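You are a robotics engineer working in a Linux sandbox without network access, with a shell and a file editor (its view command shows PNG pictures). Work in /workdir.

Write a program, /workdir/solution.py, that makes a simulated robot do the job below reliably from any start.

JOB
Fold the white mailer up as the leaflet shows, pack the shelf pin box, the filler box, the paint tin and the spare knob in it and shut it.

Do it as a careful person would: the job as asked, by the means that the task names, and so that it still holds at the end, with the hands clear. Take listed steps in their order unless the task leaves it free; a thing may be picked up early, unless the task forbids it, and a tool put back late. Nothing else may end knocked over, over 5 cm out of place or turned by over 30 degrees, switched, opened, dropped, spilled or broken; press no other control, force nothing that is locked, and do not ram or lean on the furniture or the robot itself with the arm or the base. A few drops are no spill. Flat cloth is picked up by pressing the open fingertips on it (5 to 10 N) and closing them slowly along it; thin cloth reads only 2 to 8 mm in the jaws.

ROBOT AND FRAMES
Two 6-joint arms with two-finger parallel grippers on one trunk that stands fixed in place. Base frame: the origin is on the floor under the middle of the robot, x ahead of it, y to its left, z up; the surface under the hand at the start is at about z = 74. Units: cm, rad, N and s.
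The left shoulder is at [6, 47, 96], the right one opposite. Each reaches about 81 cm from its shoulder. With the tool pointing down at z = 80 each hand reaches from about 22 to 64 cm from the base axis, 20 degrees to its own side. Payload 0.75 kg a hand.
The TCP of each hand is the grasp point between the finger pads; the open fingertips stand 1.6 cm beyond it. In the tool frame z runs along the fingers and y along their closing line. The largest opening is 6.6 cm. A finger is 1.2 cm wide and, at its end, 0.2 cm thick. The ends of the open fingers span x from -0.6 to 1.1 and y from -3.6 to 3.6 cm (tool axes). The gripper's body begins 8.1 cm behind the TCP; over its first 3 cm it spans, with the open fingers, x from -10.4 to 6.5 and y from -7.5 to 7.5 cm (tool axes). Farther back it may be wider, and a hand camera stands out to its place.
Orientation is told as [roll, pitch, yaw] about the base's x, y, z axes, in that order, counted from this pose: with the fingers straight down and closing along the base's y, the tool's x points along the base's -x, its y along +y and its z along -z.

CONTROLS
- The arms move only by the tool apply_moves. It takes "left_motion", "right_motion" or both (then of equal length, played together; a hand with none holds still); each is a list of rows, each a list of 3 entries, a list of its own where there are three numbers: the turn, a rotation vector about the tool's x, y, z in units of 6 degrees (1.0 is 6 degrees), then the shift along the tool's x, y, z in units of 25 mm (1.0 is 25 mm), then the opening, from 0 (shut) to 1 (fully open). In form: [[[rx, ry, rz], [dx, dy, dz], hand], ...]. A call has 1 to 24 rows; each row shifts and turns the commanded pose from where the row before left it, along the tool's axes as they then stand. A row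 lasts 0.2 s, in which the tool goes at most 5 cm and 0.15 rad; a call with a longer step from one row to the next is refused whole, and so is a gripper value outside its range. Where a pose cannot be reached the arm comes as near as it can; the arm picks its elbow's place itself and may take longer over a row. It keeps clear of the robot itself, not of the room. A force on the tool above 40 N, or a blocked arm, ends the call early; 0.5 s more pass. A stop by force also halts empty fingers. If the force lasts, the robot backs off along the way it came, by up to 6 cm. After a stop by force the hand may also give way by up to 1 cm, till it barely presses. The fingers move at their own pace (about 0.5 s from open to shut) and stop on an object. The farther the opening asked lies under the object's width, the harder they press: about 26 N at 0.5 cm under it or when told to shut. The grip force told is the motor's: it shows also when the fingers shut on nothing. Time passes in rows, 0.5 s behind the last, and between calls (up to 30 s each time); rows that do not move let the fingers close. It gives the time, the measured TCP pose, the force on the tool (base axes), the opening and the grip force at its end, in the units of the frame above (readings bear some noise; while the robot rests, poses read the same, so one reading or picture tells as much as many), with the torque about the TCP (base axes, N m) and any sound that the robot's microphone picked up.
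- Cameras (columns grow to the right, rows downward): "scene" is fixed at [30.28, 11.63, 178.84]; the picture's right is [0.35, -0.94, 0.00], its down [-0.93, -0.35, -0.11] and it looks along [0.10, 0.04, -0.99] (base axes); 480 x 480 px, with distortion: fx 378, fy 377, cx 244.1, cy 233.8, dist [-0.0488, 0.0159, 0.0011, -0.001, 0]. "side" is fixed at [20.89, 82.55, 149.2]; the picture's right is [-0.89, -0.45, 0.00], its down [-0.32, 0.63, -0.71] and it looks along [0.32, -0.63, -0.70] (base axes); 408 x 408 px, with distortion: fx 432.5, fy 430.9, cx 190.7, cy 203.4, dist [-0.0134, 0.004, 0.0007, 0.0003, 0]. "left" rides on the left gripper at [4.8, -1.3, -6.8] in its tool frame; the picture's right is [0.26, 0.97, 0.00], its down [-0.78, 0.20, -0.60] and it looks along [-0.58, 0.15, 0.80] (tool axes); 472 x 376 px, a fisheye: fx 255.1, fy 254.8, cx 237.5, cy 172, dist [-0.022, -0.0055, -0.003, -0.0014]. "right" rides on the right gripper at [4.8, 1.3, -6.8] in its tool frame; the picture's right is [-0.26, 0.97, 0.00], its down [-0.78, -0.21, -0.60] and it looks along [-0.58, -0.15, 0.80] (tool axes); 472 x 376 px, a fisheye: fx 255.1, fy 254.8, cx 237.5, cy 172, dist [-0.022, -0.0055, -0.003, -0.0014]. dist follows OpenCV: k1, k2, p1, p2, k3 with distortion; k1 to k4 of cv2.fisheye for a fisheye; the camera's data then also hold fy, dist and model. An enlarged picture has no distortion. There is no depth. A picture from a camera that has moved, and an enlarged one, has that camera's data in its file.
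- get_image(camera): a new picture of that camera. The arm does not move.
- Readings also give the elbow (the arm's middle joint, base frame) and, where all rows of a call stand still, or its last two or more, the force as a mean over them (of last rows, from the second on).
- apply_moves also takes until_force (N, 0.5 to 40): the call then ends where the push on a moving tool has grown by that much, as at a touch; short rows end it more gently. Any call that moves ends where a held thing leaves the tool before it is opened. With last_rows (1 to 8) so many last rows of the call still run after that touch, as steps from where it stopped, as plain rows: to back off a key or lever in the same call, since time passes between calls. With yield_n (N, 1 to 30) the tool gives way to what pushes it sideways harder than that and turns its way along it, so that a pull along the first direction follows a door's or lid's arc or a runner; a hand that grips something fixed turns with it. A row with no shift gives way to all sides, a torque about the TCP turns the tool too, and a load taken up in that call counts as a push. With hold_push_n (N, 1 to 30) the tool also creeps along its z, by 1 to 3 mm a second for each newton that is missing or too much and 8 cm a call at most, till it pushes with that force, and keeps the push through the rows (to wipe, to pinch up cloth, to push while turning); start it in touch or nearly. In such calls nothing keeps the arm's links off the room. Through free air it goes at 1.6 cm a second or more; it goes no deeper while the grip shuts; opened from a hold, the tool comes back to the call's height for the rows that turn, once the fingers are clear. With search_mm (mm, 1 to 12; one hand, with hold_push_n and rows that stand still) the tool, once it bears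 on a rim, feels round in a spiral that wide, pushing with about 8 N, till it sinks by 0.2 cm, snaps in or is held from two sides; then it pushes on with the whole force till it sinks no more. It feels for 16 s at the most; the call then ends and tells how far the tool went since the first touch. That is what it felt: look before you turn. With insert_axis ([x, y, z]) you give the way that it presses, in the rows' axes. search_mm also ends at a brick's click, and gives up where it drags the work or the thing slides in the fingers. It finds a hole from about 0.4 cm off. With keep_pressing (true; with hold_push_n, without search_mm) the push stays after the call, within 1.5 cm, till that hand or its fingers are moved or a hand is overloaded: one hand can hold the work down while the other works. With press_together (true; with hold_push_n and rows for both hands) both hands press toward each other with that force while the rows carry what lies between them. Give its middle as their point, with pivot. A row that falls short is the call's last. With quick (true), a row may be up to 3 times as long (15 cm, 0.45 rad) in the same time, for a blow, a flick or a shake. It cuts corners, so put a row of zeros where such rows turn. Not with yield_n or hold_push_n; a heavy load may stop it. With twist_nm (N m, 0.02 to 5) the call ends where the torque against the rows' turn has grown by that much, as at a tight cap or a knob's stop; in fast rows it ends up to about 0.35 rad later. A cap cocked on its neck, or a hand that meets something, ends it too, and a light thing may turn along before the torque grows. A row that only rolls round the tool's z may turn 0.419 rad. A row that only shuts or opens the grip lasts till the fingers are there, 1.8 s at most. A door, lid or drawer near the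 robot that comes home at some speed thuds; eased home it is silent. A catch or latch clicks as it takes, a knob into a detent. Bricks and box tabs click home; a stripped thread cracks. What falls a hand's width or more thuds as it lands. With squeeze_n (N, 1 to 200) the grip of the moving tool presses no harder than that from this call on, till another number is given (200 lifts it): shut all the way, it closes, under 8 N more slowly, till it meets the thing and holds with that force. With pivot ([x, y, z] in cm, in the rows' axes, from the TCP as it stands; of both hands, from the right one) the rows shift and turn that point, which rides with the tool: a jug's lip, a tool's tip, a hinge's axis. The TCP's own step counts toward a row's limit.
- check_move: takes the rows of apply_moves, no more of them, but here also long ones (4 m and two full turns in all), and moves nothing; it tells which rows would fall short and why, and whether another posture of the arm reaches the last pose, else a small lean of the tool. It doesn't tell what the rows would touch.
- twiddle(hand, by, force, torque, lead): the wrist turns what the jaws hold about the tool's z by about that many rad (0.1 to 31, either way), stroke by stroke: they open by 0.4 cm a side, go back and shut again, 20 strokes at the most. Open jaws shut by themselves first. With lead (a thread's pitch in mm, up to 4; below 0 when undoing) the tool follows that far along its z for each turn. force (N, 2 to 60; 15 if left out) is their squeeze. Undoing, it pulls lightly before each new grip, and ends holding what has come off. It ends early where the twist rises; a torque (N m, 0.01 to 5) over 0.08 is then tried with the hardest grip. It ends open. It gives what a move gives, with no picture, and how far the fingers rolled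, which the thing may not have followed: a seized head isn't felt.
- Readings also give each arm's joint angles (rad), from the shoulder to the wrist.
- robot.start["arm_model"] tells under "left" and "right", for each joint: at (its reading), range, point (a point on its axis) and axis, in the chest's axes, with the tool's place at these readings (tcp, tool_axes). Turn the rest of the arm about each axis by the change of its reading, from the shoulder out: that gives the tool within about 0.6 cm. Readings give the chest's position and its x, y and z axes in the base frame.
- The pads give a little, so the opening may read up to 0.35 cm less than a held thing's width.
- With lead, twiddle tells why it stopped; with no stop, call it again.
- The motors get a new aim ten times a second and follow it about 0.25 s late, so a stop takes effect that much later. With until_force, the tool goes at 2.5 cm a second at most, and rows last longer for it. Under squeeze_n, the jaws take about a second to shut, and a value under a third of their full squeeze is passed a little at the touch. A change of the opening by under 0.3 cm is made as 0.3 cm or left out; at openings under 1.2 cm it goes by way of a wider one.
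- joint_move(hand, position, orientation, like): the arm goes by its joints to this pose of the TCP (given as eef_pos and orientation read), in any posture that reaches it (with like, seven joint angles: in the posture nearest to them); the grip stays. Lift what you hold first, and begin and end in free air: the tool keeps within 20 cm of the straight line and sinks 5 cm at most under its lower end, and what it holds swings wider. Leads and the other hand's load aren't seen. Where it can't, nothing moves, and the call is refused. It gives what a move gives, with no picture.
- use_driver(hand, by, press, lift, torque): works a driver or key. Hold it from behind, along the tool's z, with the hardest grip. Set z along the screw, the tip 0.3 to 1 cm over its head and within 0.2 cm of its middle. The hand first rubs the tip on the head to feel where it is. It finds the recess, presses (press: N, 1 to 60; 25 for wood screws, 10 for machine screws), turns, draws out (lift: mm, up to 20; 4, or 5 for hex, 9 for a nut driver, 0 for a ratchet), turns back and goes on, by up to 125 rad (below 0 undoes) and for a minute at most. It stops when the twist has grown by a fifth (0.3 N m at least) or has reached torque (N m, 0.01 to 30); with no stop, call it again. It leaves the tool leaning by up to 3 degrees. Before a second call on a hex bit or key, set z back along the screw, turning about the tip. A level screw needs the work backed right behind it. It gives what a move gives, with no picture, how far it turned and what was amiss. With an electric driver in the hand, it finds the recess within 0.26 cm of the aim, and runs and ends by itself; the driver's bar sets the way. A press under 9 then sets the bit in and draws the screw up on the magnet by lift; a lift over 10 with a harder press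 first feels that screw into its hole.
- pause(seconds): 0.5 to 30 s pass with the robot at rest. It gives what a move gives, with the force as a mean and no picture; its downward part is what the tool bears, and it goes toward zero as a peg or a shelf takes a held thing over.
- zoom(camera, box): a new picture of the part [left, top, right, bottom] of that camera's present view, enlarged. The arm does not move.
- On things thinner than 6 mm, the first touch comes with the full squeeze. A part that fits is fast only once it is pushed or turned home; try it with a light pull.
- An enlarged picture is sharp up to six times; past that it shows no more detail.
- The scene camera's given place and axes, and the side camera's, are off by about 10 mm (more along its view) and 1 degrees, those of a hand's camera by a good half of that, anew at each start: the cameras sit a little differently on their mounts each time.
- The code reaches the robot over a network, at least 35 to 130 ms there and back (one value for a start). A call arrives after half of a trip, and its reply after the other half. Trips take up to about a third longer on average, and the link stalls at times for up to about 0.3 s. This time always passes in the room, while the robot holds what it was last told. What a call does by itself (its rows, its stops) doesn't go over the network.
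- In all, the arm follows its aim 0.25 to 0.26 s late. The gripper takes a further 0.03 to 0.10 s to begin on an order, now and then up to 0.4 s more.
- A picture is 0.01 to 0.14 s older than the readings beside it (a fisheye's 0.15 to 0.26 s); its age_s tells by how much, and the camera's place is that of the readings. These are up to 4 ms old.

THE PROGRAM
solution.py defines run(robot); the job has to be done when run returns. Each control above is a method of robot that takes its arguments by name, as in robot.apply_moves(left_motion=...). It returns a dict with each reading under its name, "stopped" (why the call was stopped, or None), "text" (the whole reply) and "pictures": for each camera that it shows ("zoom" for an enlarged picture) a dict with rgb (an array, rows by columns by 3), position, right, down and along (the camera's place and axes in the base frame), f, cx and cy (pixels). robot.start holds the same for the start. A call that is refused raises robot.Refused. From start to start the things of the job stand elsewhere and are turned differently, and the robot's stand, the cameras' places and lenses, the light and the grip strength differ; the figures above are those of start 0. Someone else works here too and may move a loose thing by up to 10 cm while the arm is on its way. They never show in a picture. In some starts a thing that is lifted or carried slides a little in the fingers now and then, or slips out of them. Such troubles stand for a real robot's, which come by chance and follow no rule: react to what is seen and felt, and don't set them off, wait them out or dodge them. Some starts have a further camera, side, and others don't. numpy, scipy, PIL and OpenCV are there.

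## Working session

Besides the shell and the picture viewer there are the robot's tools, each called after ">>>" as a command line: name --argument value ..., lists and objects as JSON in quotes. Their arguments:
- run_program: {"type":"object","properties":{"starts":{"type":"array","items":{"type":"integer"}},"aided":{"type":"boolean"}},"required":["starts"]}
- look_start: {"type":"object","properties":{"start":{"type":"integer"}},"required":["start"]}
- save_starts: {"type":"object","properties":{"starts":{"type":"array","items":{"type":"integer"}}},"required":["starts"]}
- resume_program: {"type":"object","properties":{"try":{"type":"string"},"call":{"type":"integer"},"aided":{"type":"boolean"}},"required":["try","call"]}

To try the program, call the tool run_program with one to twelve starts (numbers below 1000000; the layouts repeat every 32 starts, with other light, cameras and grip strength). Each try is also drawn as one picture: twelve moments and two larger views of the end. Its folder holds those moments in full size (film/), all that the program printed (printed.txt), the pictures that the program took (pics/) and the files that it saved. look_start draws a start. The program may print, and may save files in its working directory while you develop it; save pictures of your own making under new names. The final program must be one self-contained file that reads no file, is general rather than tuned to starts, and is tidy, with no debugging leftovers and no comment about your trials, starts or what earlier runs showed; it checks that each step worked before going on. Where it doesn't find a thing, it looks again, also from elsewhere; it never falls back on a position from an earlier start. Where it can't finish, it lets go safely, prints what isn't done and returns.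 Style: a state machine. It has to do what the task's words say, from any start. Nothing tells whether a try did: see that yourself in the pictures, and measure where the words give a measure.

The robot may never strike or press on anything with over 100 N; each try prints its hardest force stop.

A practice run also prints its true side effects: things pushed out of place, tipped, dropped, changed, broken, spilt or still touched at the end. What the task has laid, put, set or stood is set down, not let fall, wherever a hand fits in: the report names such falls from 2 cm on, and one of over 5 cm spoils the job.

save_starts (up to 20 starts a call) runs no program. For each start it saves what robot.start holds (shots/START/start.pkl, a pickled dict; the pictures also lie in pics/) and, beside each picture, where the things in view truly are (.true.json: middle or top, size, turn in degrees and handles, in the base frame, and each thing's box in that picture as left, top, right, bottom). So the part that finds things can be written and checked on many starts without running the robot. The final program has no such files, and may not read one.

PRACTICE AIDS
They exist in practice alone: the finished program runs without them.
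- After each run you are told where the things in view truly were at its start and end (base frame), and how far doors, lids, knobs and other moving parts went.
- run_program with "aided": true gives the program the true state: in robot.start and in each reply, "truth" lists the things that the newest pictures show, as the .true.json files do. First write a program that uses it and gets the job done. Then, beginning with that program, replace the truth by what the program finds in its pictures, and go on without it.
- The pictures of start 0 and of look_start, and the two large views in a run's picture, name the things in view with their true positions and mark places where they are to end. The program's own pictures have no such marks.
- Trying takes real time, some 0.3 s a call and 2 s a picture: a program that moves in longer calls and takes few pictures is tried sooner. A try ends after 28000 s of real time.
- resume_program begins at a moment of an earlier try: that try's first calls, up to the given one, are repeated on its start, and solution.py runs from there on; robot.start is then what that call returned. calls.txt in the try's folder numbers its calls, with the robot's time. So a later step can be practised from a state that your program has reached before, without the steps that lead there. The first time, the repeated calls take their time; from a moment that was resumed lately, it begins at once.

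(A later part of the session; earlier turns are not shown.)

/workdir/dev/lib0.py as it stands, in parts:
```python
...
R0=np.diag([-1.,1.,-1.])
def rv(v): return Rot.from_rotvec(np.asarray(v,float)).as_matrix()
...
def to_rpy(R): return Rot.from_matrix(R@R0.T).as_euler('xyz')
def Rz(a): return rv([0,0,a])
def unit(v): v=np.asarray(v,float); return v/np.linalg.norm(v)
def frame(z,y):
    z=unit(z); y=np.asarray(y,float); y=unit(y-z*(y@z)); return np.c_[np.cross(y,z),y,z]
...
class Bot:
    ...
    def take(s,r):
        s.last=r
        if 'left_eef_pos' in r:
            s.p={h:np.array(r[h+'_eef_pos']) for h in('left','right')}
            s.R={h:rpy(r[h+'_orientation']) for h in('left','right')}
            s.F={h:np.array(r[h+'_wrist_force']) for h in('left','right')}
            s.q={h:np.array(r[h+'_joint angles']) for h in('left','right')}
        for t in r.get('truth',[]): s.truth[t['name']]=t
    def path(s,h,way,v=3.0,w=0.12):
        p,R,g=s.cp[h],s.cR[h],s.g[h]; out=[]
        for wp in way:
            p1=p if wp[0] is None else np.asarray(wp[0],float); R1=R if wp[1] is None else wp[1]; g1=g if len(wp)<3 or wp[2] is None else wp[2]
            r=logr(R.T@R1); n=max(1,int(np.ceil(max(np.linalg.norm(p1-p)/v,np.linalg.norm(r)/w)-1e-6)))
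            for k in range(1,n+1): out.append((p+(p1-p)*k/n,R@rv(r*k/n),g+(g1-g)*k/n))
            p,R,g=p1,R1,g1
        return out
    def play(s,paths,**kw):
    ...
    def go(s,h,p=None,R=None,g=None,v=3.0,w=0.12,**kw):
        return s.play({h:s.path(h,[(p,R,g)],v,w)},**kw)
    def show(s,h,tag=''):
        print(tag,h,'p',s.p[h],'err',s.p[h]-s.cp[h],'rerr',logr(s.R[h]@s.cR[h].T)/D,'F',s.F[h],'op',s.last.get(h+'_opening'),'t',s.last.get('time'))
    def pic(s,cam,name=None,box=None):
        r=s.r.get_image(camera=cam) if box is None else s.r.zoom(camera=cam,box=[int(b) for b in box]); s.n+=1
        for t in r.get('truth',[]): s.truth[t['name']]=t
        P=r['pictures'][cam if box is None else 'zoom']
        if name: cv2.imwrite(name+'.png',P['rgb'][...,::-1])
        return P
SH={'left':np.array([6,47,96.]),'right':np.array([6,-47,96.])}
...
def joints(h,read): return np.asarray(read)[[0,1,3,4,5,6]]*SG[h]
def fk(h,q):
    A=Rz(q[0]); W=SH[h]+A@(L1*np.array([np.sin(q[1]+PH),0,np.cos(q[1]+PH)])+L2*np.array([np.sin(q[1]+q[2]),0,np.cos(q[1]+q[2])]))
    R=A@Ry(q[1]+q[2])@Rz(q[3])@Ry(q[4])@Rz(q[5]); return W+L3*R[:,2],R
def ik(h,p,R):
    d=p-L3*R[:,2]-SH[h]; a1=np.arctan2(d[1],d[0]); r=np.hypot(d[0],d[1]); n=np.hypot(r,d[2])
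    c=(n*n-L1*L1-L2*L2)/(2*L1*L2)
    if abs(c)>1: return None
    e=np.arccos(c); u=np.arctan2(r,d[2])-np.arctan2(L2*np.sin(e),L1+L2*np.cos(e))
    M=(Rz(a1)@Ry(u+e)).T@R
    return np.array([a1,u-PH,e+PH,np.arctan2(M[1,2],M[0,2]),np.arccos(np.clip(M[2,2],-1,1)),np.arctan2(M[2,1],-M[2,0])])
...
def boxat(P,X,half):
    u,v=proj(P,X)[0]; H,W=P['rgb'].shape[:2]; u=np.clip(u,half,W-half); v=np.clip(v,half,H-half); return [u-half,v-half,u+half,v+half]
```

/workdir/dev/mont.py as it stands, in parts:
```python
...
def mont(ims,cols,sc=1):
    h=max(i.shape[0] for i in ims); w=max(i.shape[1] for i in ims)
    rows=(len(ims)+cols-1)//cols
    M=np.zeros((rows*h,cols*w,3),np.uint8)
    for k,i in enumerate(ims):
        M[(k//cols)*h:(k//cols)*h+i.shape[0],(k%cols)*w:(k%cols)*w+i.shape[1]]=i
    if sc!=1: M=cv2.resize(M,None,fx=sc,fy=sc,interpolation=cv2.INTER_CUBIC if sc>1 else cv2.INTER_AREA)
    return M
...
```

>>> run_program --starts '[16]'

```text
start 16: the program ran to its end; ended at 17 s after 25 calls; force stops 0; side effects: none; picture: runs/006_start16/film.png
truly, at the start (base frame, cm): white mailer middle [39.1, 18.8, 74.1], turned -100.0 degrees; shelf pin box middle [37.2, -7.9, 75.4], turned -5.0 degrees; white mailer inside top [39.5, 18.8, 74.3], turned -100.0 degrees; filler box middle [44.7, -9.9, 75.3], turned 78.0 degrees; paint tin middle [35.8, -17.4, 75.5], turned -9.0 degrees; spare knob middle [43.1, -19.0, 75.5], turned -9.0 degrees; shallow blue tray middle [40.2, -13.2, 74.7], turned -9.0 degrees; white mailer right front ear middle [29.3, 9.5, 74.1], turned to -0.0 degrees (shut 90.0, open 0.0); white mailer right outer wall middle [37.2, 7.2, 74.1], turned to -0.0 degrees (shut 90.0, open 0.0); white mailer front wall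 middle [30.9, 20.2, 74.1], turned to 0.0 degrees (shut 90.0, open 0.0); white mailer right wall top middle [36.6, 4.0, 74.1], turned to 0.0 degrees (shut 90.0, open 0.0); white mailer right inner wall middle [36.1, 0.9, 74.1], turned to 0.0 degrees (shut 90.0, open 0.0); white mailer right back ear middle [45.4, 6.8, 74.1], turned to 0.0 degrees (shut 90.0, open 0.0); white mailer back wall middle [47.3, 17.4, 74.1], turned to -0.0 degrees (shut 90.0, open 0.0); white mailer left front ear middle [32.8, 30.9, 74.1], turned to -0.0 degrees (shut 90.0, open 0.0); white mailer left outer wall middle [41.0, 30.4, 74.1], turned to -0.0 degrees (shut 90.0, open 0.0)
truly, at the end (base frame, cm): white mailer middle [39.1, 18.8, 74.1], turned -100.0 degrees; shelf pin box middle [37.2, -7.9, 75.4], turned -5.0 degrees; white mailer inside top [39.5, 18.8, 74.3], turned -100.0 degrees; filler box middle [44.7, -9.9, 75.3], turned 78.0 degrees; paint tin middle [35.8, -17.4, 75.5], turned -9.0 degrees; spare knob middle [43.1, -19.0, 75.5], turned -9.0 degrees; white mailer right inner wall middle [36.1, 0.9, 74.1], turned to 0.0 degrees (shut 90.0, open 0.0); shallow blue tray middle [40.2, -13.2, 74.7], turned -9.0 degrees; white mailer right wall top middle [36.6, 4.0, 74.1], turned to 0.0 degrees (shut 90.0, open 0.0); white mailer right outer wall middle [37.2, 7.2, 74.1], turned to -0.0 degrees (shut 90.0, open 0.0); white mailer right back ear middle [45.4, 6.8, 74.1], turned to 0.0 degrees (shut 90.0, open 0.0); white mailer right front ear middle [29.3, 9.5, 74.1], turned to -0.0 degrees (shut 90.0, open 0.0); white mailer front wall middle [30.9, 20.2, 74.1], turned to 0.0 degrees (shut 90.0, open 0.0); white mailer back wall middle [47.3, 17.4, 74.1], turned to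 -0.0 degrees (shut 90.0, open 0.0); white mailer right lid wing middle [53.8, 6.4, 74.1], turned to 0.0 degrees (shut 90.0, open 0.0); white mailer lid middle [55.3, 16.1, 74.1], turned to -0.0 degrees (shut 90.0, open 0.0)
truly, parts that move: white mailer right front ear turns from 90 (shut) to 0 (open) degrees: -0 at the start, -0 to -0 on the way, -0 at the end; white mailer right outer wall turns from 90 (shut) to 0 (open) degrees: -0 at the start, -0 to -0 on the way, -0 at the end; white mailer front wall turns from 90 (shut) to 0 (open) degrees: 0 at the start, 0 to 0 on the way, 0 at the end; white mailer right wall top turns from 90 (shut) to 0 (open) degrees: 0 at the start, 0 to 0 on the way, 0 at the end; white mailer right inner wall turns from 90 (shut) to 0 (open) degrees: 0 at the start, 0 to 0 on the way, 0 at the end; white mailer right back ear turns from 90 (shut) to 0 (open) degrees: 0 at the start, 0 to 0 on the way, 0 at the end; white mailer back wall turns from 90 (shut) to 0 (open) degrees: -0 at the start, -0 to -0 on the way, -0 at the end; white mailer left front ear turns from 90 (shut) to 0 (open) degrees: -0 at the start, -0 to -0 on the way, -0 at the end
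```

```bash
cd /workdir; python3 - <<'E'
import pickle,cv2,sys
sys.path.insert(0,'dev'); from mont import mont
o=pickle.load(open('runs/006_start16/log.pkl','rb'))
ims=[x[k]['rgb'][...,::-1] for k in (1,3,2) for x in o]
cv2.imwrite('tmp/a.png',mont(ims,4))
E
```

```text
(no output)
```

View /workdir/tmp/a.png

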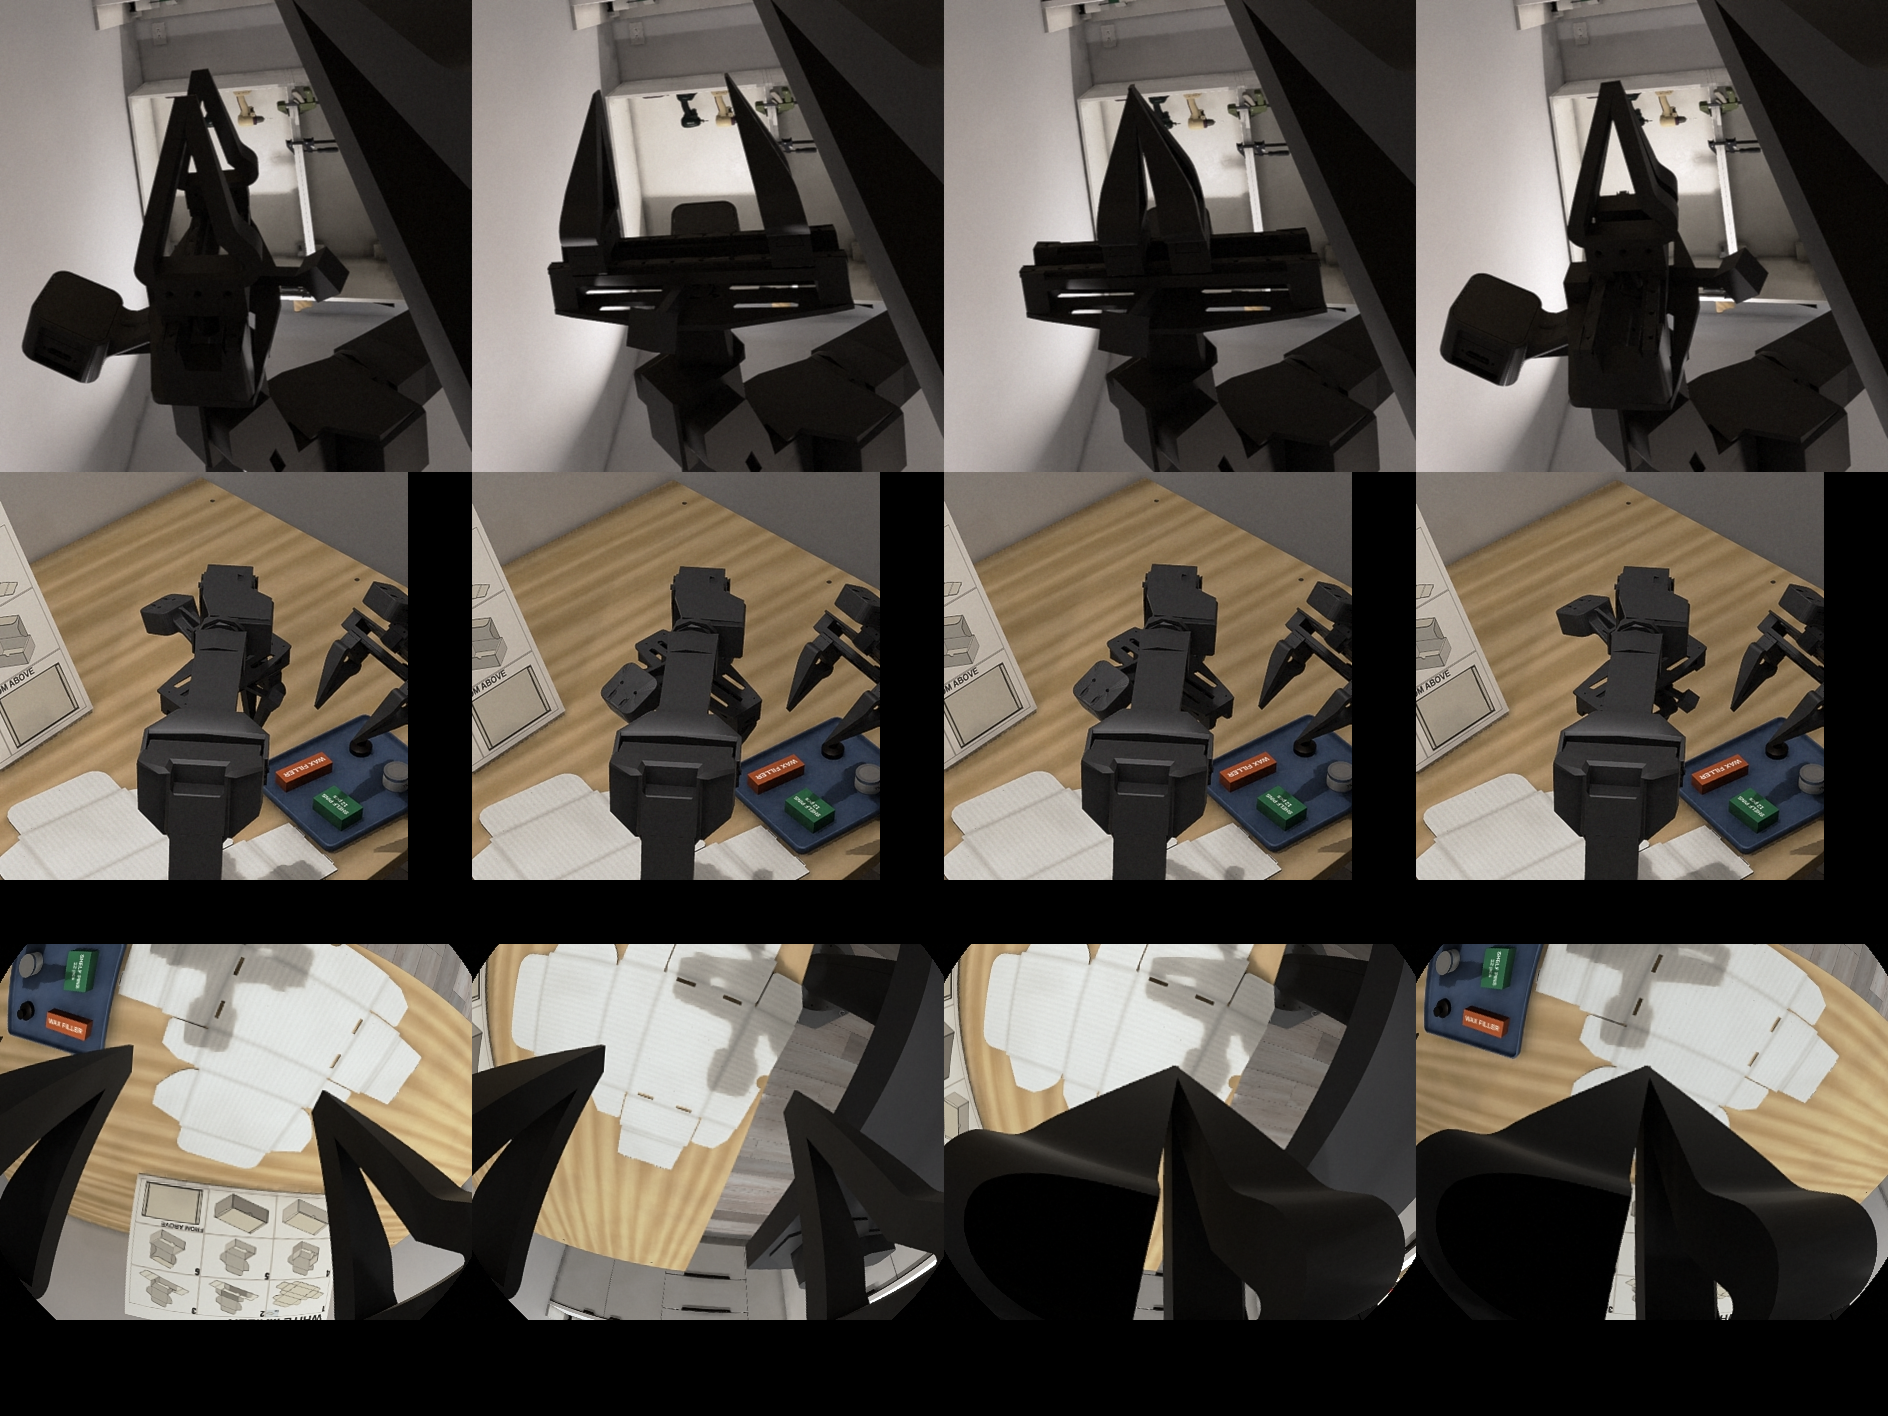

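```bash
cd /workdir; cat >> dev/lib0.py <<'E'
class Fr:
    def __init__(s,c,yaw): s.c=np.array([c[0],c[1],74.0]); s.A=Rz(yaw)
    def p(s,*v): return s.c+s.A@np.array(v,float).ravel()
    def d(s,*v): return s.A@np.array(v,float).ravel()
    def inv(s,p): return s.A.T@(p-s.c)
def mframe(b):
    t=b.truth['white mailer']; ax=b.truth.get('white mailer front wall')
    return Fr(t['centre'],t['yaw']*D)
def tcp(tip,R,g=0,side=0): return tip-R@np.array([0,side*g*3.3,1.6])
def tipof(b,h,side=0): return b.p[h]+b.R[h]@np.array([0,side*b.last.get(h+'_opening',b.g[h]*6.6)/2,1.6])
SHORT={'front wall':'F','back wall':'B','lid':'lid','tuck flap':'tuck'}
def angles(b,tag=''):
    o=[]
    for t in b.last.get('truth',[]):
        n=t['name']
        if n=='white mailer': o.insert(0,'M %s %s tilt %s'%(t['centre'],t['yaw'],t['tilt']))
        if 'now' in t:
            n=n[13:]; o.append('%s=%.0f'%(SHORT.get(n,''.join(w[0] for w in n.split())),t['now']))
    print(tag,'|',' '.join(o[:1]+sorted(o[1:])))
def settle(b,h,p,R,g=None,n=3,tol=0.15,v=3.,w=.12):
    b.go(h,p,R,g,v=v,w=w)
    for i in range(n):
        e=p-b.p[h]
        if np.linalg.norm(e)<tol: break
        b.go(h,b.cp[h]+e,None)
E
cat > dev/e1.py <<'E'
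def run(robot):
    b=Bot(robot); S=robot.start['pictures']; M=mframe(b); ims=[]
    def snap(X,half=45,cam='side'):
        ims.append(b.pic(cam,None,boxat(S[cam],X,half))['rgb'][...,::-1]); cv2.imwrite('m.png',np.vstack([np.hstack((ims+[ims[0]*0]*3)[i:i+4]) for i in range(0,len(ims),4)]))
    H=M.p(6.5,2,0.3); d=unit((H-SH['right'])*[1,1,0]); z=d*np.sin(.6)+[0,0,-np.cos(.6)]
    Rr=frame(z,np.cross([0,0,1],d))
    a=25*D; Rl=frame(M.d(0,np.sin(a),-np.cos(a)),M.d(0,-1,0))
    sd=1
    if abs(ik('left',M.p(-3,-11,5),Rl)[5])>2.5: Rl=Rl@Rz(np.pi); sd=-1
    print(ik('left',M.p(-3,-11,5),Rl),ik('right',H,Rr),sd)
    g=.6
    b.play({'right':b.path('right',[(tcp(H+[0,0,14],Rr),Rr,0),(tcp(H+[0,0,3],Rr),Rr,0)]),'left':b.path('left',[(tcp(M.p(-3,-12.2,15),Rl,g,sd),Rl,g),(tcp(M.p(-3,-12.2,3),Rl,g,sd),Rl,g)])})
    angles(b)
    for zz in (1,0.5,0,-.5,-1,-1.5,-2):
        b.go('right',tcp(H+[0,0,zz],Rr),v=1); print(zz,M.inv(tipof(b,'right')),b.F['right'])
    for zz in (1,0.5,0,-.5,-1):
        b.go('left',tcp(M.p(-3,-12.2,zz),Rl,g,sd),v=1); print(zz,M.inv(tipof(b,'left',sd)),b.F['left'])
    snap(M.p(-3,-9,2))
    for y,zz in ((-11.2,-.7),(-10.4,-.7),(-10.2,0.5),(-10.2,1.5),(-10,2.5),(-9.3,3.5),(-8.3,3.8),(-7,4),(-5.4,4),(-5.4,8)):
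        b.go('left',tcp(M.p(-3,y,zz),Rl,g,sd),v=.4); print(y,zz,M.inv(tipof(b,'left',sd)),b.F['left'],end=' '); angles(b)
        if zz in(.5,1.5,2.5,3.8,4,8): snap(M.p(-3,-9,2))
    b.take(robot.pause(seconds=5)); angles(b)
E
cat dev/lib0.py dev/e1.py > solution.py
```

```text
(no output)
```

>>> run_program --starts '[16]' --aided true

```text
start 16: the program ran to its end; ended at 35 s after 32 calls; force stops 0; side effects: spares is still touched; picture: runs/007_start16/film.png
truly, at the start (base frame, cm): white mailer middle [39.1, 18.8, 74.1], turned -100.0 degrees; shelf pin box middle [37.2, -7.9, 75.4], turned -5.0 degrees; white mailer inside top [39.5, 18.8, 74.3], turned -100.0 degrees; filler box middle [44.7, -9.9, 75.3], turned 78.0 degrees; paint tin middle [35.8, -17.4, 75.5], turned -9.0 degrees; spare knob middle [43.1, -19.0, 75.5], turned -9.0 degrees; shallow blue tray middle [40.2, -13.2, 74.7], turned -9.0 degrees; white mailer right front ear middle [29.3, 9.5, 74.1], turned to -0.0 degrees (shut 90.0, open 0.0); white mailer right outer wall middle [37.2, 7.2, 74.1], turned to -0.0 degrees (shut 90.0, open 0.0); white mailer front wall middle [30.9, 20.2, 74.1], turned to 0.0 degrees (shut 90.0, open 0.0); white mailer right wall top middle [36.6, 4.0, 74.1], turned to 0.0 degrees (shut 90.0, open 0.0); white mailer right inner wall middle [36.1, 0.9, 74.1], turned to 0.0 degrees (shut 90.0, open 0.0); white mailer right back ear middle [45.4, 6.8, 74.1], turned to 0.0 degrees (shut 90.0, open 0.0); white mailer back wall middle [47.3, 17.4, 74.1], turned to -0.0 degrees (shut 90.0, open 0.0); white mailer left front ear middle [32.8, 30.9, 74.1], turned to -0.0 degrees (shut 90.0, open 0.0); white mailer left outer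 wall middle [41.0, 30.4, 74.1], turned to -0.0 degrees (shut 90.0, open 0.0)
truly, at the end (base frame, cm): white mailer middle [39.8, 20.0, 74.1], turned -100.0 degrees; shelf pin box middle [37.2, -7.9, 75.4], turned -5.0 degrees; white mailer inside top [40.2, 19.9, 74.3], turned -100.0 degrees; filler box middle [44.7, -9.9, 75.3], turned 78.0 degrees; paint tin middle [35.8, -17.4, 75.5], turned -9.0 degrees; spare knob middle [43.1, -19.0, 75.5], turned -9.0 degrees; white mailer right outer wall middle [37.8, 8.4, 74.2], turned to 0.0 degrees (shut 90.0, open 0.0); white mailer right back ear middle [46.0, 7.9, 74.2], turned to 0.0 degrees (shut 90.0, open 0.0); white mailer right wall top middle [37.3, 5.2, 74.2], turned to -0.0 degrees (shut 90.0, open 0.0); white mailer front wall middle [31.6, 21.3, 74.2], turned to 0.0 degrees (shut 90.0, open 0.0); white mailer back wall middle [48.0, 18.6, 74.1], turned to 0.0 degrees (shut 90.0, open 0.0); white mailer right inner wall middle [36.8, 2.1, 74.2], turned to -0.0 degrees (shut 90.0, open 0.0); white mailer right front ear middle [29.9, 10.6, 74.2], turned to 0.0 degrees (shut 90.0, open 0.0); white mailer left front ear middle [33.5, 32.0, 74.2], turned to 0.0 degrees (shut 90.0, open 0.0); white mailer right lid wing middle [54.4, 7.6, 74.2], turned to 0.0 degrees (shut 90.0, open 0.0); white mailer left outer wall middle [41.7, 31.6, 74.2], turned to -0.0 degrees (shut 90.0, open 0.0)
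truly, parts that move: white mailer right front ear turns from 90 (shut) to 0 (open) degrees: -0 at the start, -0 to -0 on the way, 0 at the end; white mailer right outer wall turns from 90 (shut) to 0 (open) degrees: -0 at the start, -0 to -0 on the way, 0 at the end; white mailer front wall turns from 90 (shut) to 0 (open) degrees: 0 at the start, 0 to 0 on the way, 0 at the end; white mailer right wall top turns from 90 (shut) to 0 (open) degrees: 0 at the start, 0 to 0 on the way, -0 at the end; white mailer right inner wall turns from 90 (shut) to 0 (open) degrees: 0 at the start, 0 to 0 on the way, -0 at the end; white mailer right back ear turns from 90 (shut) to 0 (open) degrees: 0 at the start, 0 to 0 on the way, 0 at the end; white mailer back wall turns from 90 (shut) to 0 (open) degrees: -0 at the start, -0 to -0 on the way, 0 at the end; white mailer left front ear turns from 90 (shut) to 0 (open) degrees: -0 at the start, -0 to -0 on the way, 0 at the end
[-0.99  0.23  2.44  1.11  0.35 -0.28] [ 1.05  1.13  0.88  0.    0.53 -0.  ] -1
 | M [39.1, 18.8, 74.1] -100.0 tilt 0 B=-0 F=0 lfe=-0 low=-0 rbe=0 rfe=-0 riw=0 rlw=0 row=-0 rwt=0
1 [6.65 2.39 1.47] [-3.7 -4.5  3.1]
0.5 [6.76 2.33 0.75] [ -7.5 -12.5   5.7]
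0 [6.54 2.44 0.79] [ -7.7 -12.9   7.4]
-0.5 [6.33 2.51 0.79] [ -7.2 -12.2  10.3]
-1 [6.11 2.6  0.75] [ -7.4 -12.4  11.4]
-1.5 [5.81 2.7  0.76] [ -7.6 -11.7  12.9]
-2 [5.59 2.78 0.74] [-4.7 -7.6 13.8]
1 [ -2.58 -11.44   1.82] [1.6 1.2 8. ]
0.5 [ -2.82 -11.37   1.2 ] [2.7 1.4 5.6]
0 [ -2.9  -11.37   0.61] [2.9 0.2 4.9]
-0.5 [ -2.95 -11.36   0.13] [3.3 1.7 5. ]
-1 [ -2.98 -11.36  -0.31] [2.3 2.3 5.4]
-11.2 -0.7 [ -2.77 -11.3   -0.41] [-5.5  4.8  4. ]  | M [39.8, 19.9, 74.1] -100.0 tilt 0 B=0 F=0 lfe=0 low=0 rbe=0 rfe=0 riw=-0 rlw=0 row=0 rwt=-0
-10.4 -0.7 [ -2.67 -11.29  -0.53] [-14.1  10.   11.4]  | M [39.8, 19.9, 74.1] -100.0 tilt 0 B=0 F=0 lfe=0 low=0 rbe=0 rfe=0 riw=-0 rlw=0 row=0 rwt=-0
-10.2 0.5 [ -2.72 -11.4   -0.36] [-5.6 -1.4 -9.3]  | M [39.8, 19.9, 74.1] -100.0 tilt 0 B=0 F=0 lfe=0 low=0 rbe=0 rfe=0 riw=-0 rlw=0 row=0 rwt=-0
-10.2 1.5 [ -3.05 -10.5    1.15] [-2.   0.9 -5.7]  | M [39.8, 19.9, 74.1] -100.0 tilt 0 B=0 F=0 lfe=0 low=0 rbe=0 rfe=0 riw=-0 rlw=0 row=0 rwt=-0
-10 2.5 [ -2.98 -10.23   2.14] [-0.8 -0.8 -5.6]  | M [39.8, 19.9, 74.1] -100.0 tilt 0 B=0 F=0 lfe=0 low=0 rbe=0 rfe=0 riw=-0 rlw=0 row=0 rwt=-0
-9.3 3.5 [-3.03 -9.57  3.04] [ 0.1  0.3 -5.5]  | M [39.8, 20.0, 74.1] -100.0 tilt 0 B=0 F=0 lfe=0 low=0 rbe=0 rfe=0 riw=-0 rlw=0 row=0 rwt=-0
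-8.3 3.8 [-2.96 -8.61  3.53] [-2.   0.8 -3. ]  | M [39.8, 20.0, 74.1] -100.0 tilt 0 B=0 F=0 lfe=0 low=0 rbe=0 rfe=0 riw=-0 rlw=0 row=0 rwt=-0
-7 4 [-2.74 -7.17  4.18] [-4.3  4.6  1.8]  | M [39.8, 20.0, 74.1] -100.0 tilt 0 B=0 F=0 lfe=0 low=0 rbe=0 rfe=0 riw=-0 rlw=0 row=0 rwt=-0
-5.4 4 [-2.8  -5.58  4.24] [-4.6  4.2  1.2]  | M [39.8, 20.0, 74.1] -100.0 tilt 0 B=0 F=0 lfe=0 low=0 rbe=0 rfe=0 riw=-0 rlw=0 row=0 rwt=-0
-5.4 8 [-3.   -5.7   7.52] [-1.1  0.6 -6.4]  | M [39.8, 20.0, 74.1] -100.0 tilt 0 B=0 F=0 lfe=0 low=0 rbe=0 rfe=0 riw=-0 rlw=0 row=0 rwt=-0
 | M [39.8, 20.0, 74.1] -100.0 tilt 0 B=0 F=0 lfe=0 low=-0 rbe=0 rfe=0 riw=-0 rlw=0 row=0 rwt=-0
```

View /workdir/runs/007_start16/m.png

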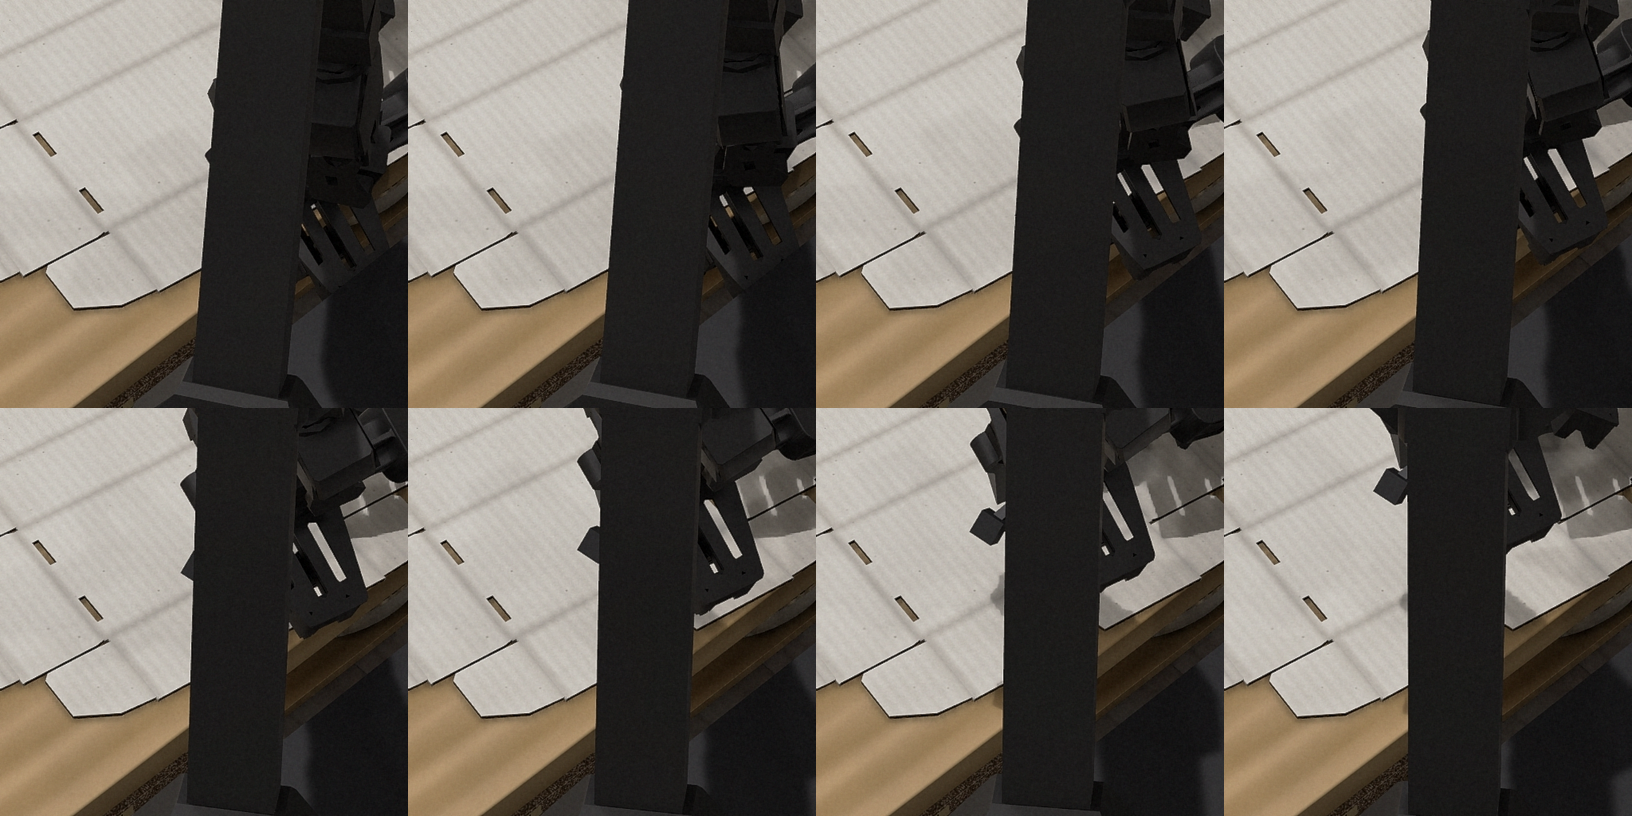

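```bash
cd /workdir; cat >> dev/lib0.py <<'E'
IMS=[]
def keep(P,tag=''):
    im=cv2.resize(P['rgb'][...,::-1],(400,int(400*P['rgb'].shape[0]/P['rgb'].shape[1]))); im=np.vstack([im,np.zeros((400-im.shape[0],400,3),np.uint8)])
    cv2.putText(im,'%d %s'%(len(IMS),tag),(3,14),0,.5,(0,0,255),1); IMS.append(im)
    cv2.imwrite('m.png',np.vstack([np.hstack((IMS+[IMS[0]*0]*3)[i:i+4]) for i in range(0,len(IMS),4)]))
E
cat > dev/e1.py <<'E'
def run(robot):
    b=Bot(robot); S=robot.start['pictures']; M=mframe(b)
    H=M.p(6.5,2,0.3); d=unit((H-SH['right'])*[1,1,0]); z=d*np.sin(.6)+[0,0,-np.cos(.6)]
    Rr=frame(z,np.cross([0,0,1],d))
    a=25*D; Rl=frame(M.d(0,np.sin(a),-np.cos(a)),M.d(0,1,0)); sd=-1
    g=.6
    b.play({'right':b.path('right',[(tcp(H+[0,0,14],Rr),Rr,0),(tcp(H+[0,0,3],Rr),Rr,0)]),'left':b.path('left',[(tcp(M.p(-3,-10.2,15),Rl,g,sd),Rl,g)])})
    b.go('right',tcp(H+[0,0,-1],Rr),v=1); b.go('right',tcp(H+[3,0,-1],Rr),v=1); angles(b); M=mframe(b)
    b.go('left',tcp(M.p(-3,-12.6,3),Rl,g,sd))
    for zz in (0.5,0,-.5,-1):
        b.go('left',tcp(M.p(-3,-12.6,zz),Rl,g,sd),v=1); print(zz,M.inv(tipof(b,'left',sd)),b.F['left'])
    keep(b.pic('left'))
    for y,zz in ((-11.2,-.7),(-10.2,-.5),(-10.0,0.5),(-10.0,1.5),(-9.8,2.5),(-9.3,3.5),(-8.3,3.8),(-7,4),(-5.4,4),(-5.4,8)):
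        b.go('left',tcp(M.p(-3,y,zz),Rl,g,sd),v=.4); print(y,zz,M.inv(tipof(b,'left',sd)),b.F['left'],end=' '); angles(b)
        if zz in(-.5,.5,1.5,2.5,4,8): keep(b.pic('left'))
    b.take(robot.pause(seconds=5)); angles(b)
E
cat dev/lib0.py dev/e1.py > solution.py
```

```text
(no output)
```

>>> run_program --starts '[16]' --aided true

```text
start 16: the program ran to its end; ended at 33 s after 27 calls; force stops 2, the hardest at 48 N; side effects: spares is still touched; picture: runs/008_start16/film.png
truly, at the start (base frame, cm): white mailer middle [39.1, 18.8, 74.1], turned -100.0 degrees; shelf pin box middle [37.2, -7.9, 75.4], turned -5.0 degrees; white mailer inside top [39.5, 18.8, 74.3], turned -100.0 degrees; filler box middle [44.7, -9.9, 75.3], turned 78.0 degrees; paint tin middle [35.8, -17.4, 75.5], turned -9.0 degrees; spare knob middle [43.1, -19.0, 75.5], turned -9.0 degrees; shallow blue tray middle [40.2, -13.2, 74.7], turned -9.0 degrees; white mailer right front ear middle [29.3, 9.5, 74.1], turned to -0.0 degrees (shut 90.0, open 0.0); white mailer right outer wall middle [37.2, 7.2, 74.1], turned to -0.0 degrees (shut 90.0, open 0.0); white mailer front wall middle [30.9, 20.2, 74.1], turned to 0.0 degrees (shut 90.0, open 0.0); white mailer right wall top middle [36.6, 4.0, 74.1], turned to 0.0 degrees (shut 90.0, open 0.0); white mailer right inner wall middle [36.1, 0.9, 74.1], turned to 0.0 degrees (shut 90.0, open 0.0); white mailer right back ear middle [45.4, 6.8, 74.1], turned to 0.0 degrees (shut 90.0, open 0.0); white mailer back wall middle [47.3, 17.4, 74.1], turned to -0.0 degrees (shut 90.0, open 0.0); white mailer left front ear middle [32.8, 30.9, 74.1], turned to -0.0 degrees (shut 90.0, open 0.0); white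 mailer left outer wall middle [41.0, 30.4, 74.1], turned to -0.0 degrees (shut 90.0, open 0.0)
truly, at the end (base frame, cm): white mailer middle [40.6, 20.5, 74.1], turned -98.0 degrees; shelf pin box middle [37.2, -7.9, 75.4], turned -5.0 degrees; white mailer inside top [41.0, 20.5, 74.3], turned -98.0 degrees; filler box middle [44.7, -9.9, 75.3], turned 78.0 degrees; paint tin middle [35.8, -17.4, 75.5], turned -9.0 degrees; spare knob middle [43.1, -19.0, 75.5], turned -9.0 degrees; white mailer right outer wall middle [38.9, 8.9, 74.2], turned to 0.0 degrees (shut 90.0, open 0.0); white mailer right back ear middle [47.1, 8.6, 74.2], turned to 0.0 degrees (shut 90.0, open 0.0); white mailer right wall top middle [38.5, 5.7, 74.2], turned to -0.0 degrees (shut 90.0, open 0.0); white mailer back wall middle [48.9, 19.4, 74.1], turned to -0.0 degrees (shut 90.0, open 0.0); white mailer front wall middle [32.4, 21.7, 74.2], turned to 0.0 degrees (shut 90.0, open 0.0); white mailer right inner wall middle [38.0, 2.6, 74.2], turned to -0.0 degrees (shut 90.0, open 0.0); white mailer right front ear middle [31.0, 11.0, 74.2], turned to 0.0 degrees (shut 90.0, open 0.0); white mailer left front ear middle [34.1, 32.5, 74.2], turned to 0.0 degrees (shut 90.0, open 0.0); white mailer right lid wing middle [55.6, 8.5, 74.2], turned to 0.0 degrees (shut 90.0, open 0.0); white mailer left outer wall middle [42.3, 32.2, 74.1], turned to -0.0 degrees (shut 90.0, open 0.0)
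truly, parts that move: white mailer right front ear turns from 90 (shut) to 0 (open) degrees: -0 at the start, -0 to -0 on the way, 0 at the end; white mailer right outer wall turns from 90 (shut) to 0 (open) degrees: -0 at the start, -0 to -0 on the way, 0 at the end; white mailer front wall turns from 90 (shut) to 0 (open) degrees: 0 at the start, 0 to 0 on the way, 0 at the end; white mailer right wall top turns from 90 (shut) to 0 (open) degrees: 0 at the start, 0 to 0 on the way, -0 at the end; white mailer right inner wall turns from 90 (shut) to 0 (open) degrees: 0 at the start, 0 to 0 on the way, -0 at the end; white mailer right back ear turns from 90 (shut) to 0 (open) degrees: 0 at the start, 0 to 0 on the way, 0 at the end; white mailer back wall turns from 90 (shut) to 0 (open) degrees: -0 at the start, -0 to -0 on the way, -0 at the end; white mailer left front ear turns from 90 (shut) to 0 (open) degrees: -0 at the start, -0 to -0 on the way, 0 at the end
 | M [40.5, 20.5, 74.1] -98.0 tilt 0 B=0 F=0 lbe=0 lid=-0 rbe=0 rfe=0 riw=-0 rlw=0 row=0 rwt=-0
0.5 [ -2.48 -12.35   0.81] [ 0.  -0.9  4.2]
0 [ -2.49 -12.36   0.32] [ 0.1 -0.4  3.2]
-0.5 [ -2.47 -12.31   0.3 ] [-10.2   7.9  23.6]
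STOP stopped in row 1 (left hand): the force on the tool passed its limit at 48 N (the readings are from after the stop); the commanded pose is now the measured one
-1 [ -2.46 -12.33   0.3 ] [-2.1  2.4  2.8]
-11.2 -0.7 [ -2.42 -12.34   0.25] [-19.2   9.2  14.5]  | M [40.6, 20.5, 74.1] -98.0 tilt 0 B=-0 F=0 lfe=0 low=0 rbe=0 rfe=0 riw=-0 rlw=0 row=0 rwt=-0
STOP stopped in row 3 (left hand): the force on the tool passed its limit at 40 N (the readings are from after the stop); the commanded pose is now the measured one
-10.2 -0.5 [ -2.49 -12.39   0.28] [-4.1  2.9  9.1]  | M [40.6, 20.5, 74.1] -98.0 tilt 0 B=-0 F=0 lfe=0 low=0 rbe=0 rfe=0 riw=-0 rlw=0 row=0 rwt=-0
-10.0 0.5 [ -2.66 -12.56   0.7 ] [-1.1 -0.7 -3.9]  | M [40.6, 20.5, 74.1] -98.0 tilt 0 B=-0 F=0 lfe=0 low=0 rbe=0 rfe=0 riw=-0 rlw=0 row=0 rwt=-0
-10.0 1.5 [ -2.7  -12.51   1.76] [-1.3 -0.3 -3.8]  | M [40.6, 20.5, 74.1] -98.0 tilt 0 B=-0 F=0 lfe=0 lid=0 rbe=0 rfe=0 riw=-0 rlw=0 row=0 rwt=-0
-9.8 2.5 [ -2.77 -12.41   2.72] [-1.   0.4 -4.8]  | M [40.6, 20.5, 74.1] -98.0 tilt 0 B=-0 F=0 lfe=0 lid=0 rbe=0 rfe=0 riw=-0 rlw=0 row=0 rwt=-0
-9.3 3.5 [ -2.68 -11.88   3.68] [-0.6  0.4 -4.3]  | M [40.6, 20.5, 74.1] -98.0 tilt 0 B=-0 F=0 lfe=0 lid=0 rbe=0 rfe=0 riw=-0 rlw=0 row=0 rwt=-0
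-8.3 3.8 [ -2.69 -10.89   4.05] [-1.3  0.8 -4.5]  | M [40.6, 20.5, 74.1] -98.0 tilt 0 B=-0 F=0 lfe=0 low=0 rbe=0 rfe=0 riw=-0 rlw=0 row=0 rwt=-0
-7 4 [-2.36 -9.43  4.66] [-3.2  4.1  0.3]  | M [40.6, 20.5, 74.1] -98.0 tilt 0 B=-0 F=0 lfe=0 low=-0 rbe=0 rfe=0 riw=-0 rlw=0 row=0 rwt=-0
-5.4 4 [-2.41 -7.87  4.6 ] [-4.8  3.7  1.5]  | M [40.6, 20.5, 74.1] -98.0 tilt 0 B=-0 F=0 lfe=0 low=-0 rbe=0 rfe=0 riw=-0 rlw=0 row=0 rwt=-0
-5.4 8 [-2.56 -8.03  7.94] [-1.7  0.3 -5.3]  | M [40.6, 20.5, 74.1] -98.0 tilt 0 B=-0 F=0 lfe=0 low=-0 rbe=0 rfe=0 riw=-0 rlw=0 row=0 rwt=-0
 | M [40.6, 20.5, 74.1] -98.0 tilt 0 B=-0 F=0 lfe=0 low=-0 rbe=0 rfe=0 riw=-0 rlw=0 row=0 rwt=-0
```

```bash
cd /workdir; cat >> dev/lib0.py <<'E'
def sync(b,h,p,R):
    r=b.r.joint_move(hand=h,position=[float(x) for x in p],orientation=[float(x) for x in to_rpy(R)]); b.take(r); b.cp[h]=np.array(p,float); b.cR[h]=R
E
cat > dev/e1.py <<'E'
def run(robot):
    b=Bot(robot); rng=np.random.default_rng(0); log=[]
    c={'left':np.array([38,25,88.]),'right':np.array([38,-22,88.])}
    for h in c: sync(b,h,c[h],R0); b.show(h)
    for k in range(150):
        paths={}
        for h in c:
            if k%10==0:
                while 1:
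                    p=c[h]+rng.uniform(-1,1,3)*[14,14,2]; R=rv(rng.uniform(-1,1,3)*[.5,.5,.6])@R0
                    if ik(h,p+3*unit(p-SH[h]),R) is not None and ik(h,p,R)[4]>.3 and p[0]>30: break
                paths[h]=b.path(h,[(p,R)],v=2.5,w=.1)
            else:
                q=ik(h,b.cp[h],b.cR[h]); sc=[.002,.005,.01,.03,.03,.005,.05,.002,.0][k%10-1]
                if k%10 in(1,4,5,7): dirn[h]=rng.choice([-1,1],6)
                p,R=fk(h,q+sc*dirn[h]); paths[h]=b.path(h,[(p,R)],v=[.5,1.5][(k//10)%2],w=.06)
            if k%10==0:
                if k==0 and h=='left': dirn={}
        r=b.play(paths)
        log.append({h:(ik(h,b.cp[h],b.cR[h]),ik(h,b.p[h],b.R[h]),joints(h,b.q[h]),np.array(r.get(h+'_mean force',b.F[h])),r[h+'_torque']) for h in c})
    pickle.dump(log,open('log.pkl','wb'))
E
cat dev/lib0.py dev/e1.py > solution.py
```

```text
(no output)
```

>>> run_program --starts '[13]'

```text
start 13: the program ran to its end; ended at 186 s after 152 calls; force stops 0; side effects: none; picture: runs/009_start13/film.png
truly, at the start (base frame, cm): white mailer middle [43.0, 25.9, 74.1], turned -58.0 degrees; shelf pin box middle [39.9, -3.1, 75.4], turned -75.0 degrees; white mailer inside top [43.4, 26.1, 74.3], turned -58.0 degrees; filler box middle [40.6, -10.8, 75.3], turned 8.0 degrees; paint tin middle [30.5, -4.9, 75.5], turned -79.0 degrees; spare knob middle [31.5, -12.3, 75.5], turned -79.0 degrees; shallow blue tray middle [35.9, -7.6, 74.7], turned -79.0 degrees; white mailer front wall middle [36.0, 21.5, 74.1], turned to 0.0 degrees (shut 90.0, open 0.0); white mailer left front ear middle [30.3, 30.7, 74.1], turned to -0.0 degrees (shut 90.0, open 0.0); white mailer right front ear middle [41.9, 12.3, 74.1], turned to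 -0.0 degrees (shut 90.0, open 0.0); white mailer left outer wall middle [36.8, 35.8, 74.1], turned to -0.0 degrees (shut 90.0, open 0.0); white mailer right outer wall middle [49.3, 15.9, 74.1], turned to -0.0 degrees (shut 90.0, open 0.0); white mailer left wall top middle [35.1, 38.6, 74.1], turned to 0.0 degrees (shut 90.0, open 0.0); white mailer back wall middle [50.1, 30.3, 74.1], turned to -0.0 degrees (shut 90.0, open 0.0); white mailer right wall top middle [51.0, 13.2, 74.1], turned to 0.0 degrees (shut 90.0, open 0.0); white mailer left inner wall middle [33.4, 41.3, 74.1], turned to 0.0 degrees (shut 90.0, open 0.0)
truly, at the end (base frame, cm): white mailer middle [43.0, 25.9, 74.1], turned -58.0 degrees; shelf pin box middle [39.9, -3.1, 75.4], turned -75.0 degrees; white mailer inside top [43.4, 26.1, 74.3], turned -58.0 degrees; filler box middle [40.6, -10.8, 75.3], turned 8.0 degrees; paint tin middle [30.5, -4.9, 75.5], turned -79.0 degrees; spare knob middle [31.5, -12.3, 75.5], turned -79.0 degrees; white mailer front wall middle [36.0, 21.5, 74.1], turned to 0.0 degrees (shut 90.0, open 0.0); white mailer left front ear middle [30.3, 30.7, 74.1], turned to -0.0 degrees (shut 90.0, open 0.0); white mailer left outer wall middle [36.8, 35.8, 74.1], turned to -0.0 degrees (shut 90.0, open 0.0); white mailer left wall top middle [35.1, 38.6, 74.1], turned to 0.0 degrees (shut 90.0, open 0.0); white mailer right front ear middle [41.9, 12.3, 74.1], turned to -0.0 degrees (shut 90.0, open 0.0); white mailer left inner wall middle [33.4, 41.3, 74.1], turned to 0.0 degrees (shut 90.0, open 0.0); white mailer back wall middle [50.1, 30.3, 74.1], turned to -0.0 degrees (shut 90.0, open 0.0); white mailer right outer wall middle [49.3, 15.9, 74.1], turned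 to -0.0 degrees (shut 90.0, open 0.0); white mailer left back ear middle [44.2, 39.4, 74.1], turned to 0.0 degrees (shut 90.0, open 0.0); shallow blue tray middle [35.9, -7.6, 74.7], turned -79.0 degrees
truly, parts that move: white mailer front wall turns from 90 (shut) to 0 (open) degrees: 0 at the start, 0 to 0 on the way, 0 at the end; white mailer left front ear turns from 90 (shut) to 0 (open) degrees: -0 at the start, -0 to -0 on the way, -0 at the end; white mailer right front ear turns from 90 (shut) to 0 (open) degrees: -0 at the start, -0 to -0 on the way, -0 at the end; white mailer left outer wall turns from 90 (shut) to 0 (open) degrees: -0 at the start, -0 to -0 on the way, -0 at the end; white mailer right outer wall turns from 90 (shut) to 0 (open) degrees: -0 at the start, -0 to -0 on the way, -0 at the end; white mailer left wall top turns from 90 (shut) to 0 (open) degrees: 0 at the start, 0 to 0 on the way, 0 at the end; white mailer back wall turns from 90 (shut) to 0 (open) degrees: -0 at the start, -0 to -0 on the way, -0 at the end; white mailer right wall top turns from 90 (shut) to 0 (open) degrees: 0 at the start, 0 to 0 on the way, 0 at the end
 left p [37.75 24.89 87.75] err [-0.25 -0.11 -0.25] rerr [ 0.29  0.52 -0.  ] F [-0.2 -0.9  2.1] op 6.59 t 1.4
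 right p [ 37.7  -22.07  86.85] err [-0.3  -0.07 -1.15] rerr [-0.98  1.32  0.13] F [ 7.1  6.6 -1.8] op 6.59 t 2.9
```

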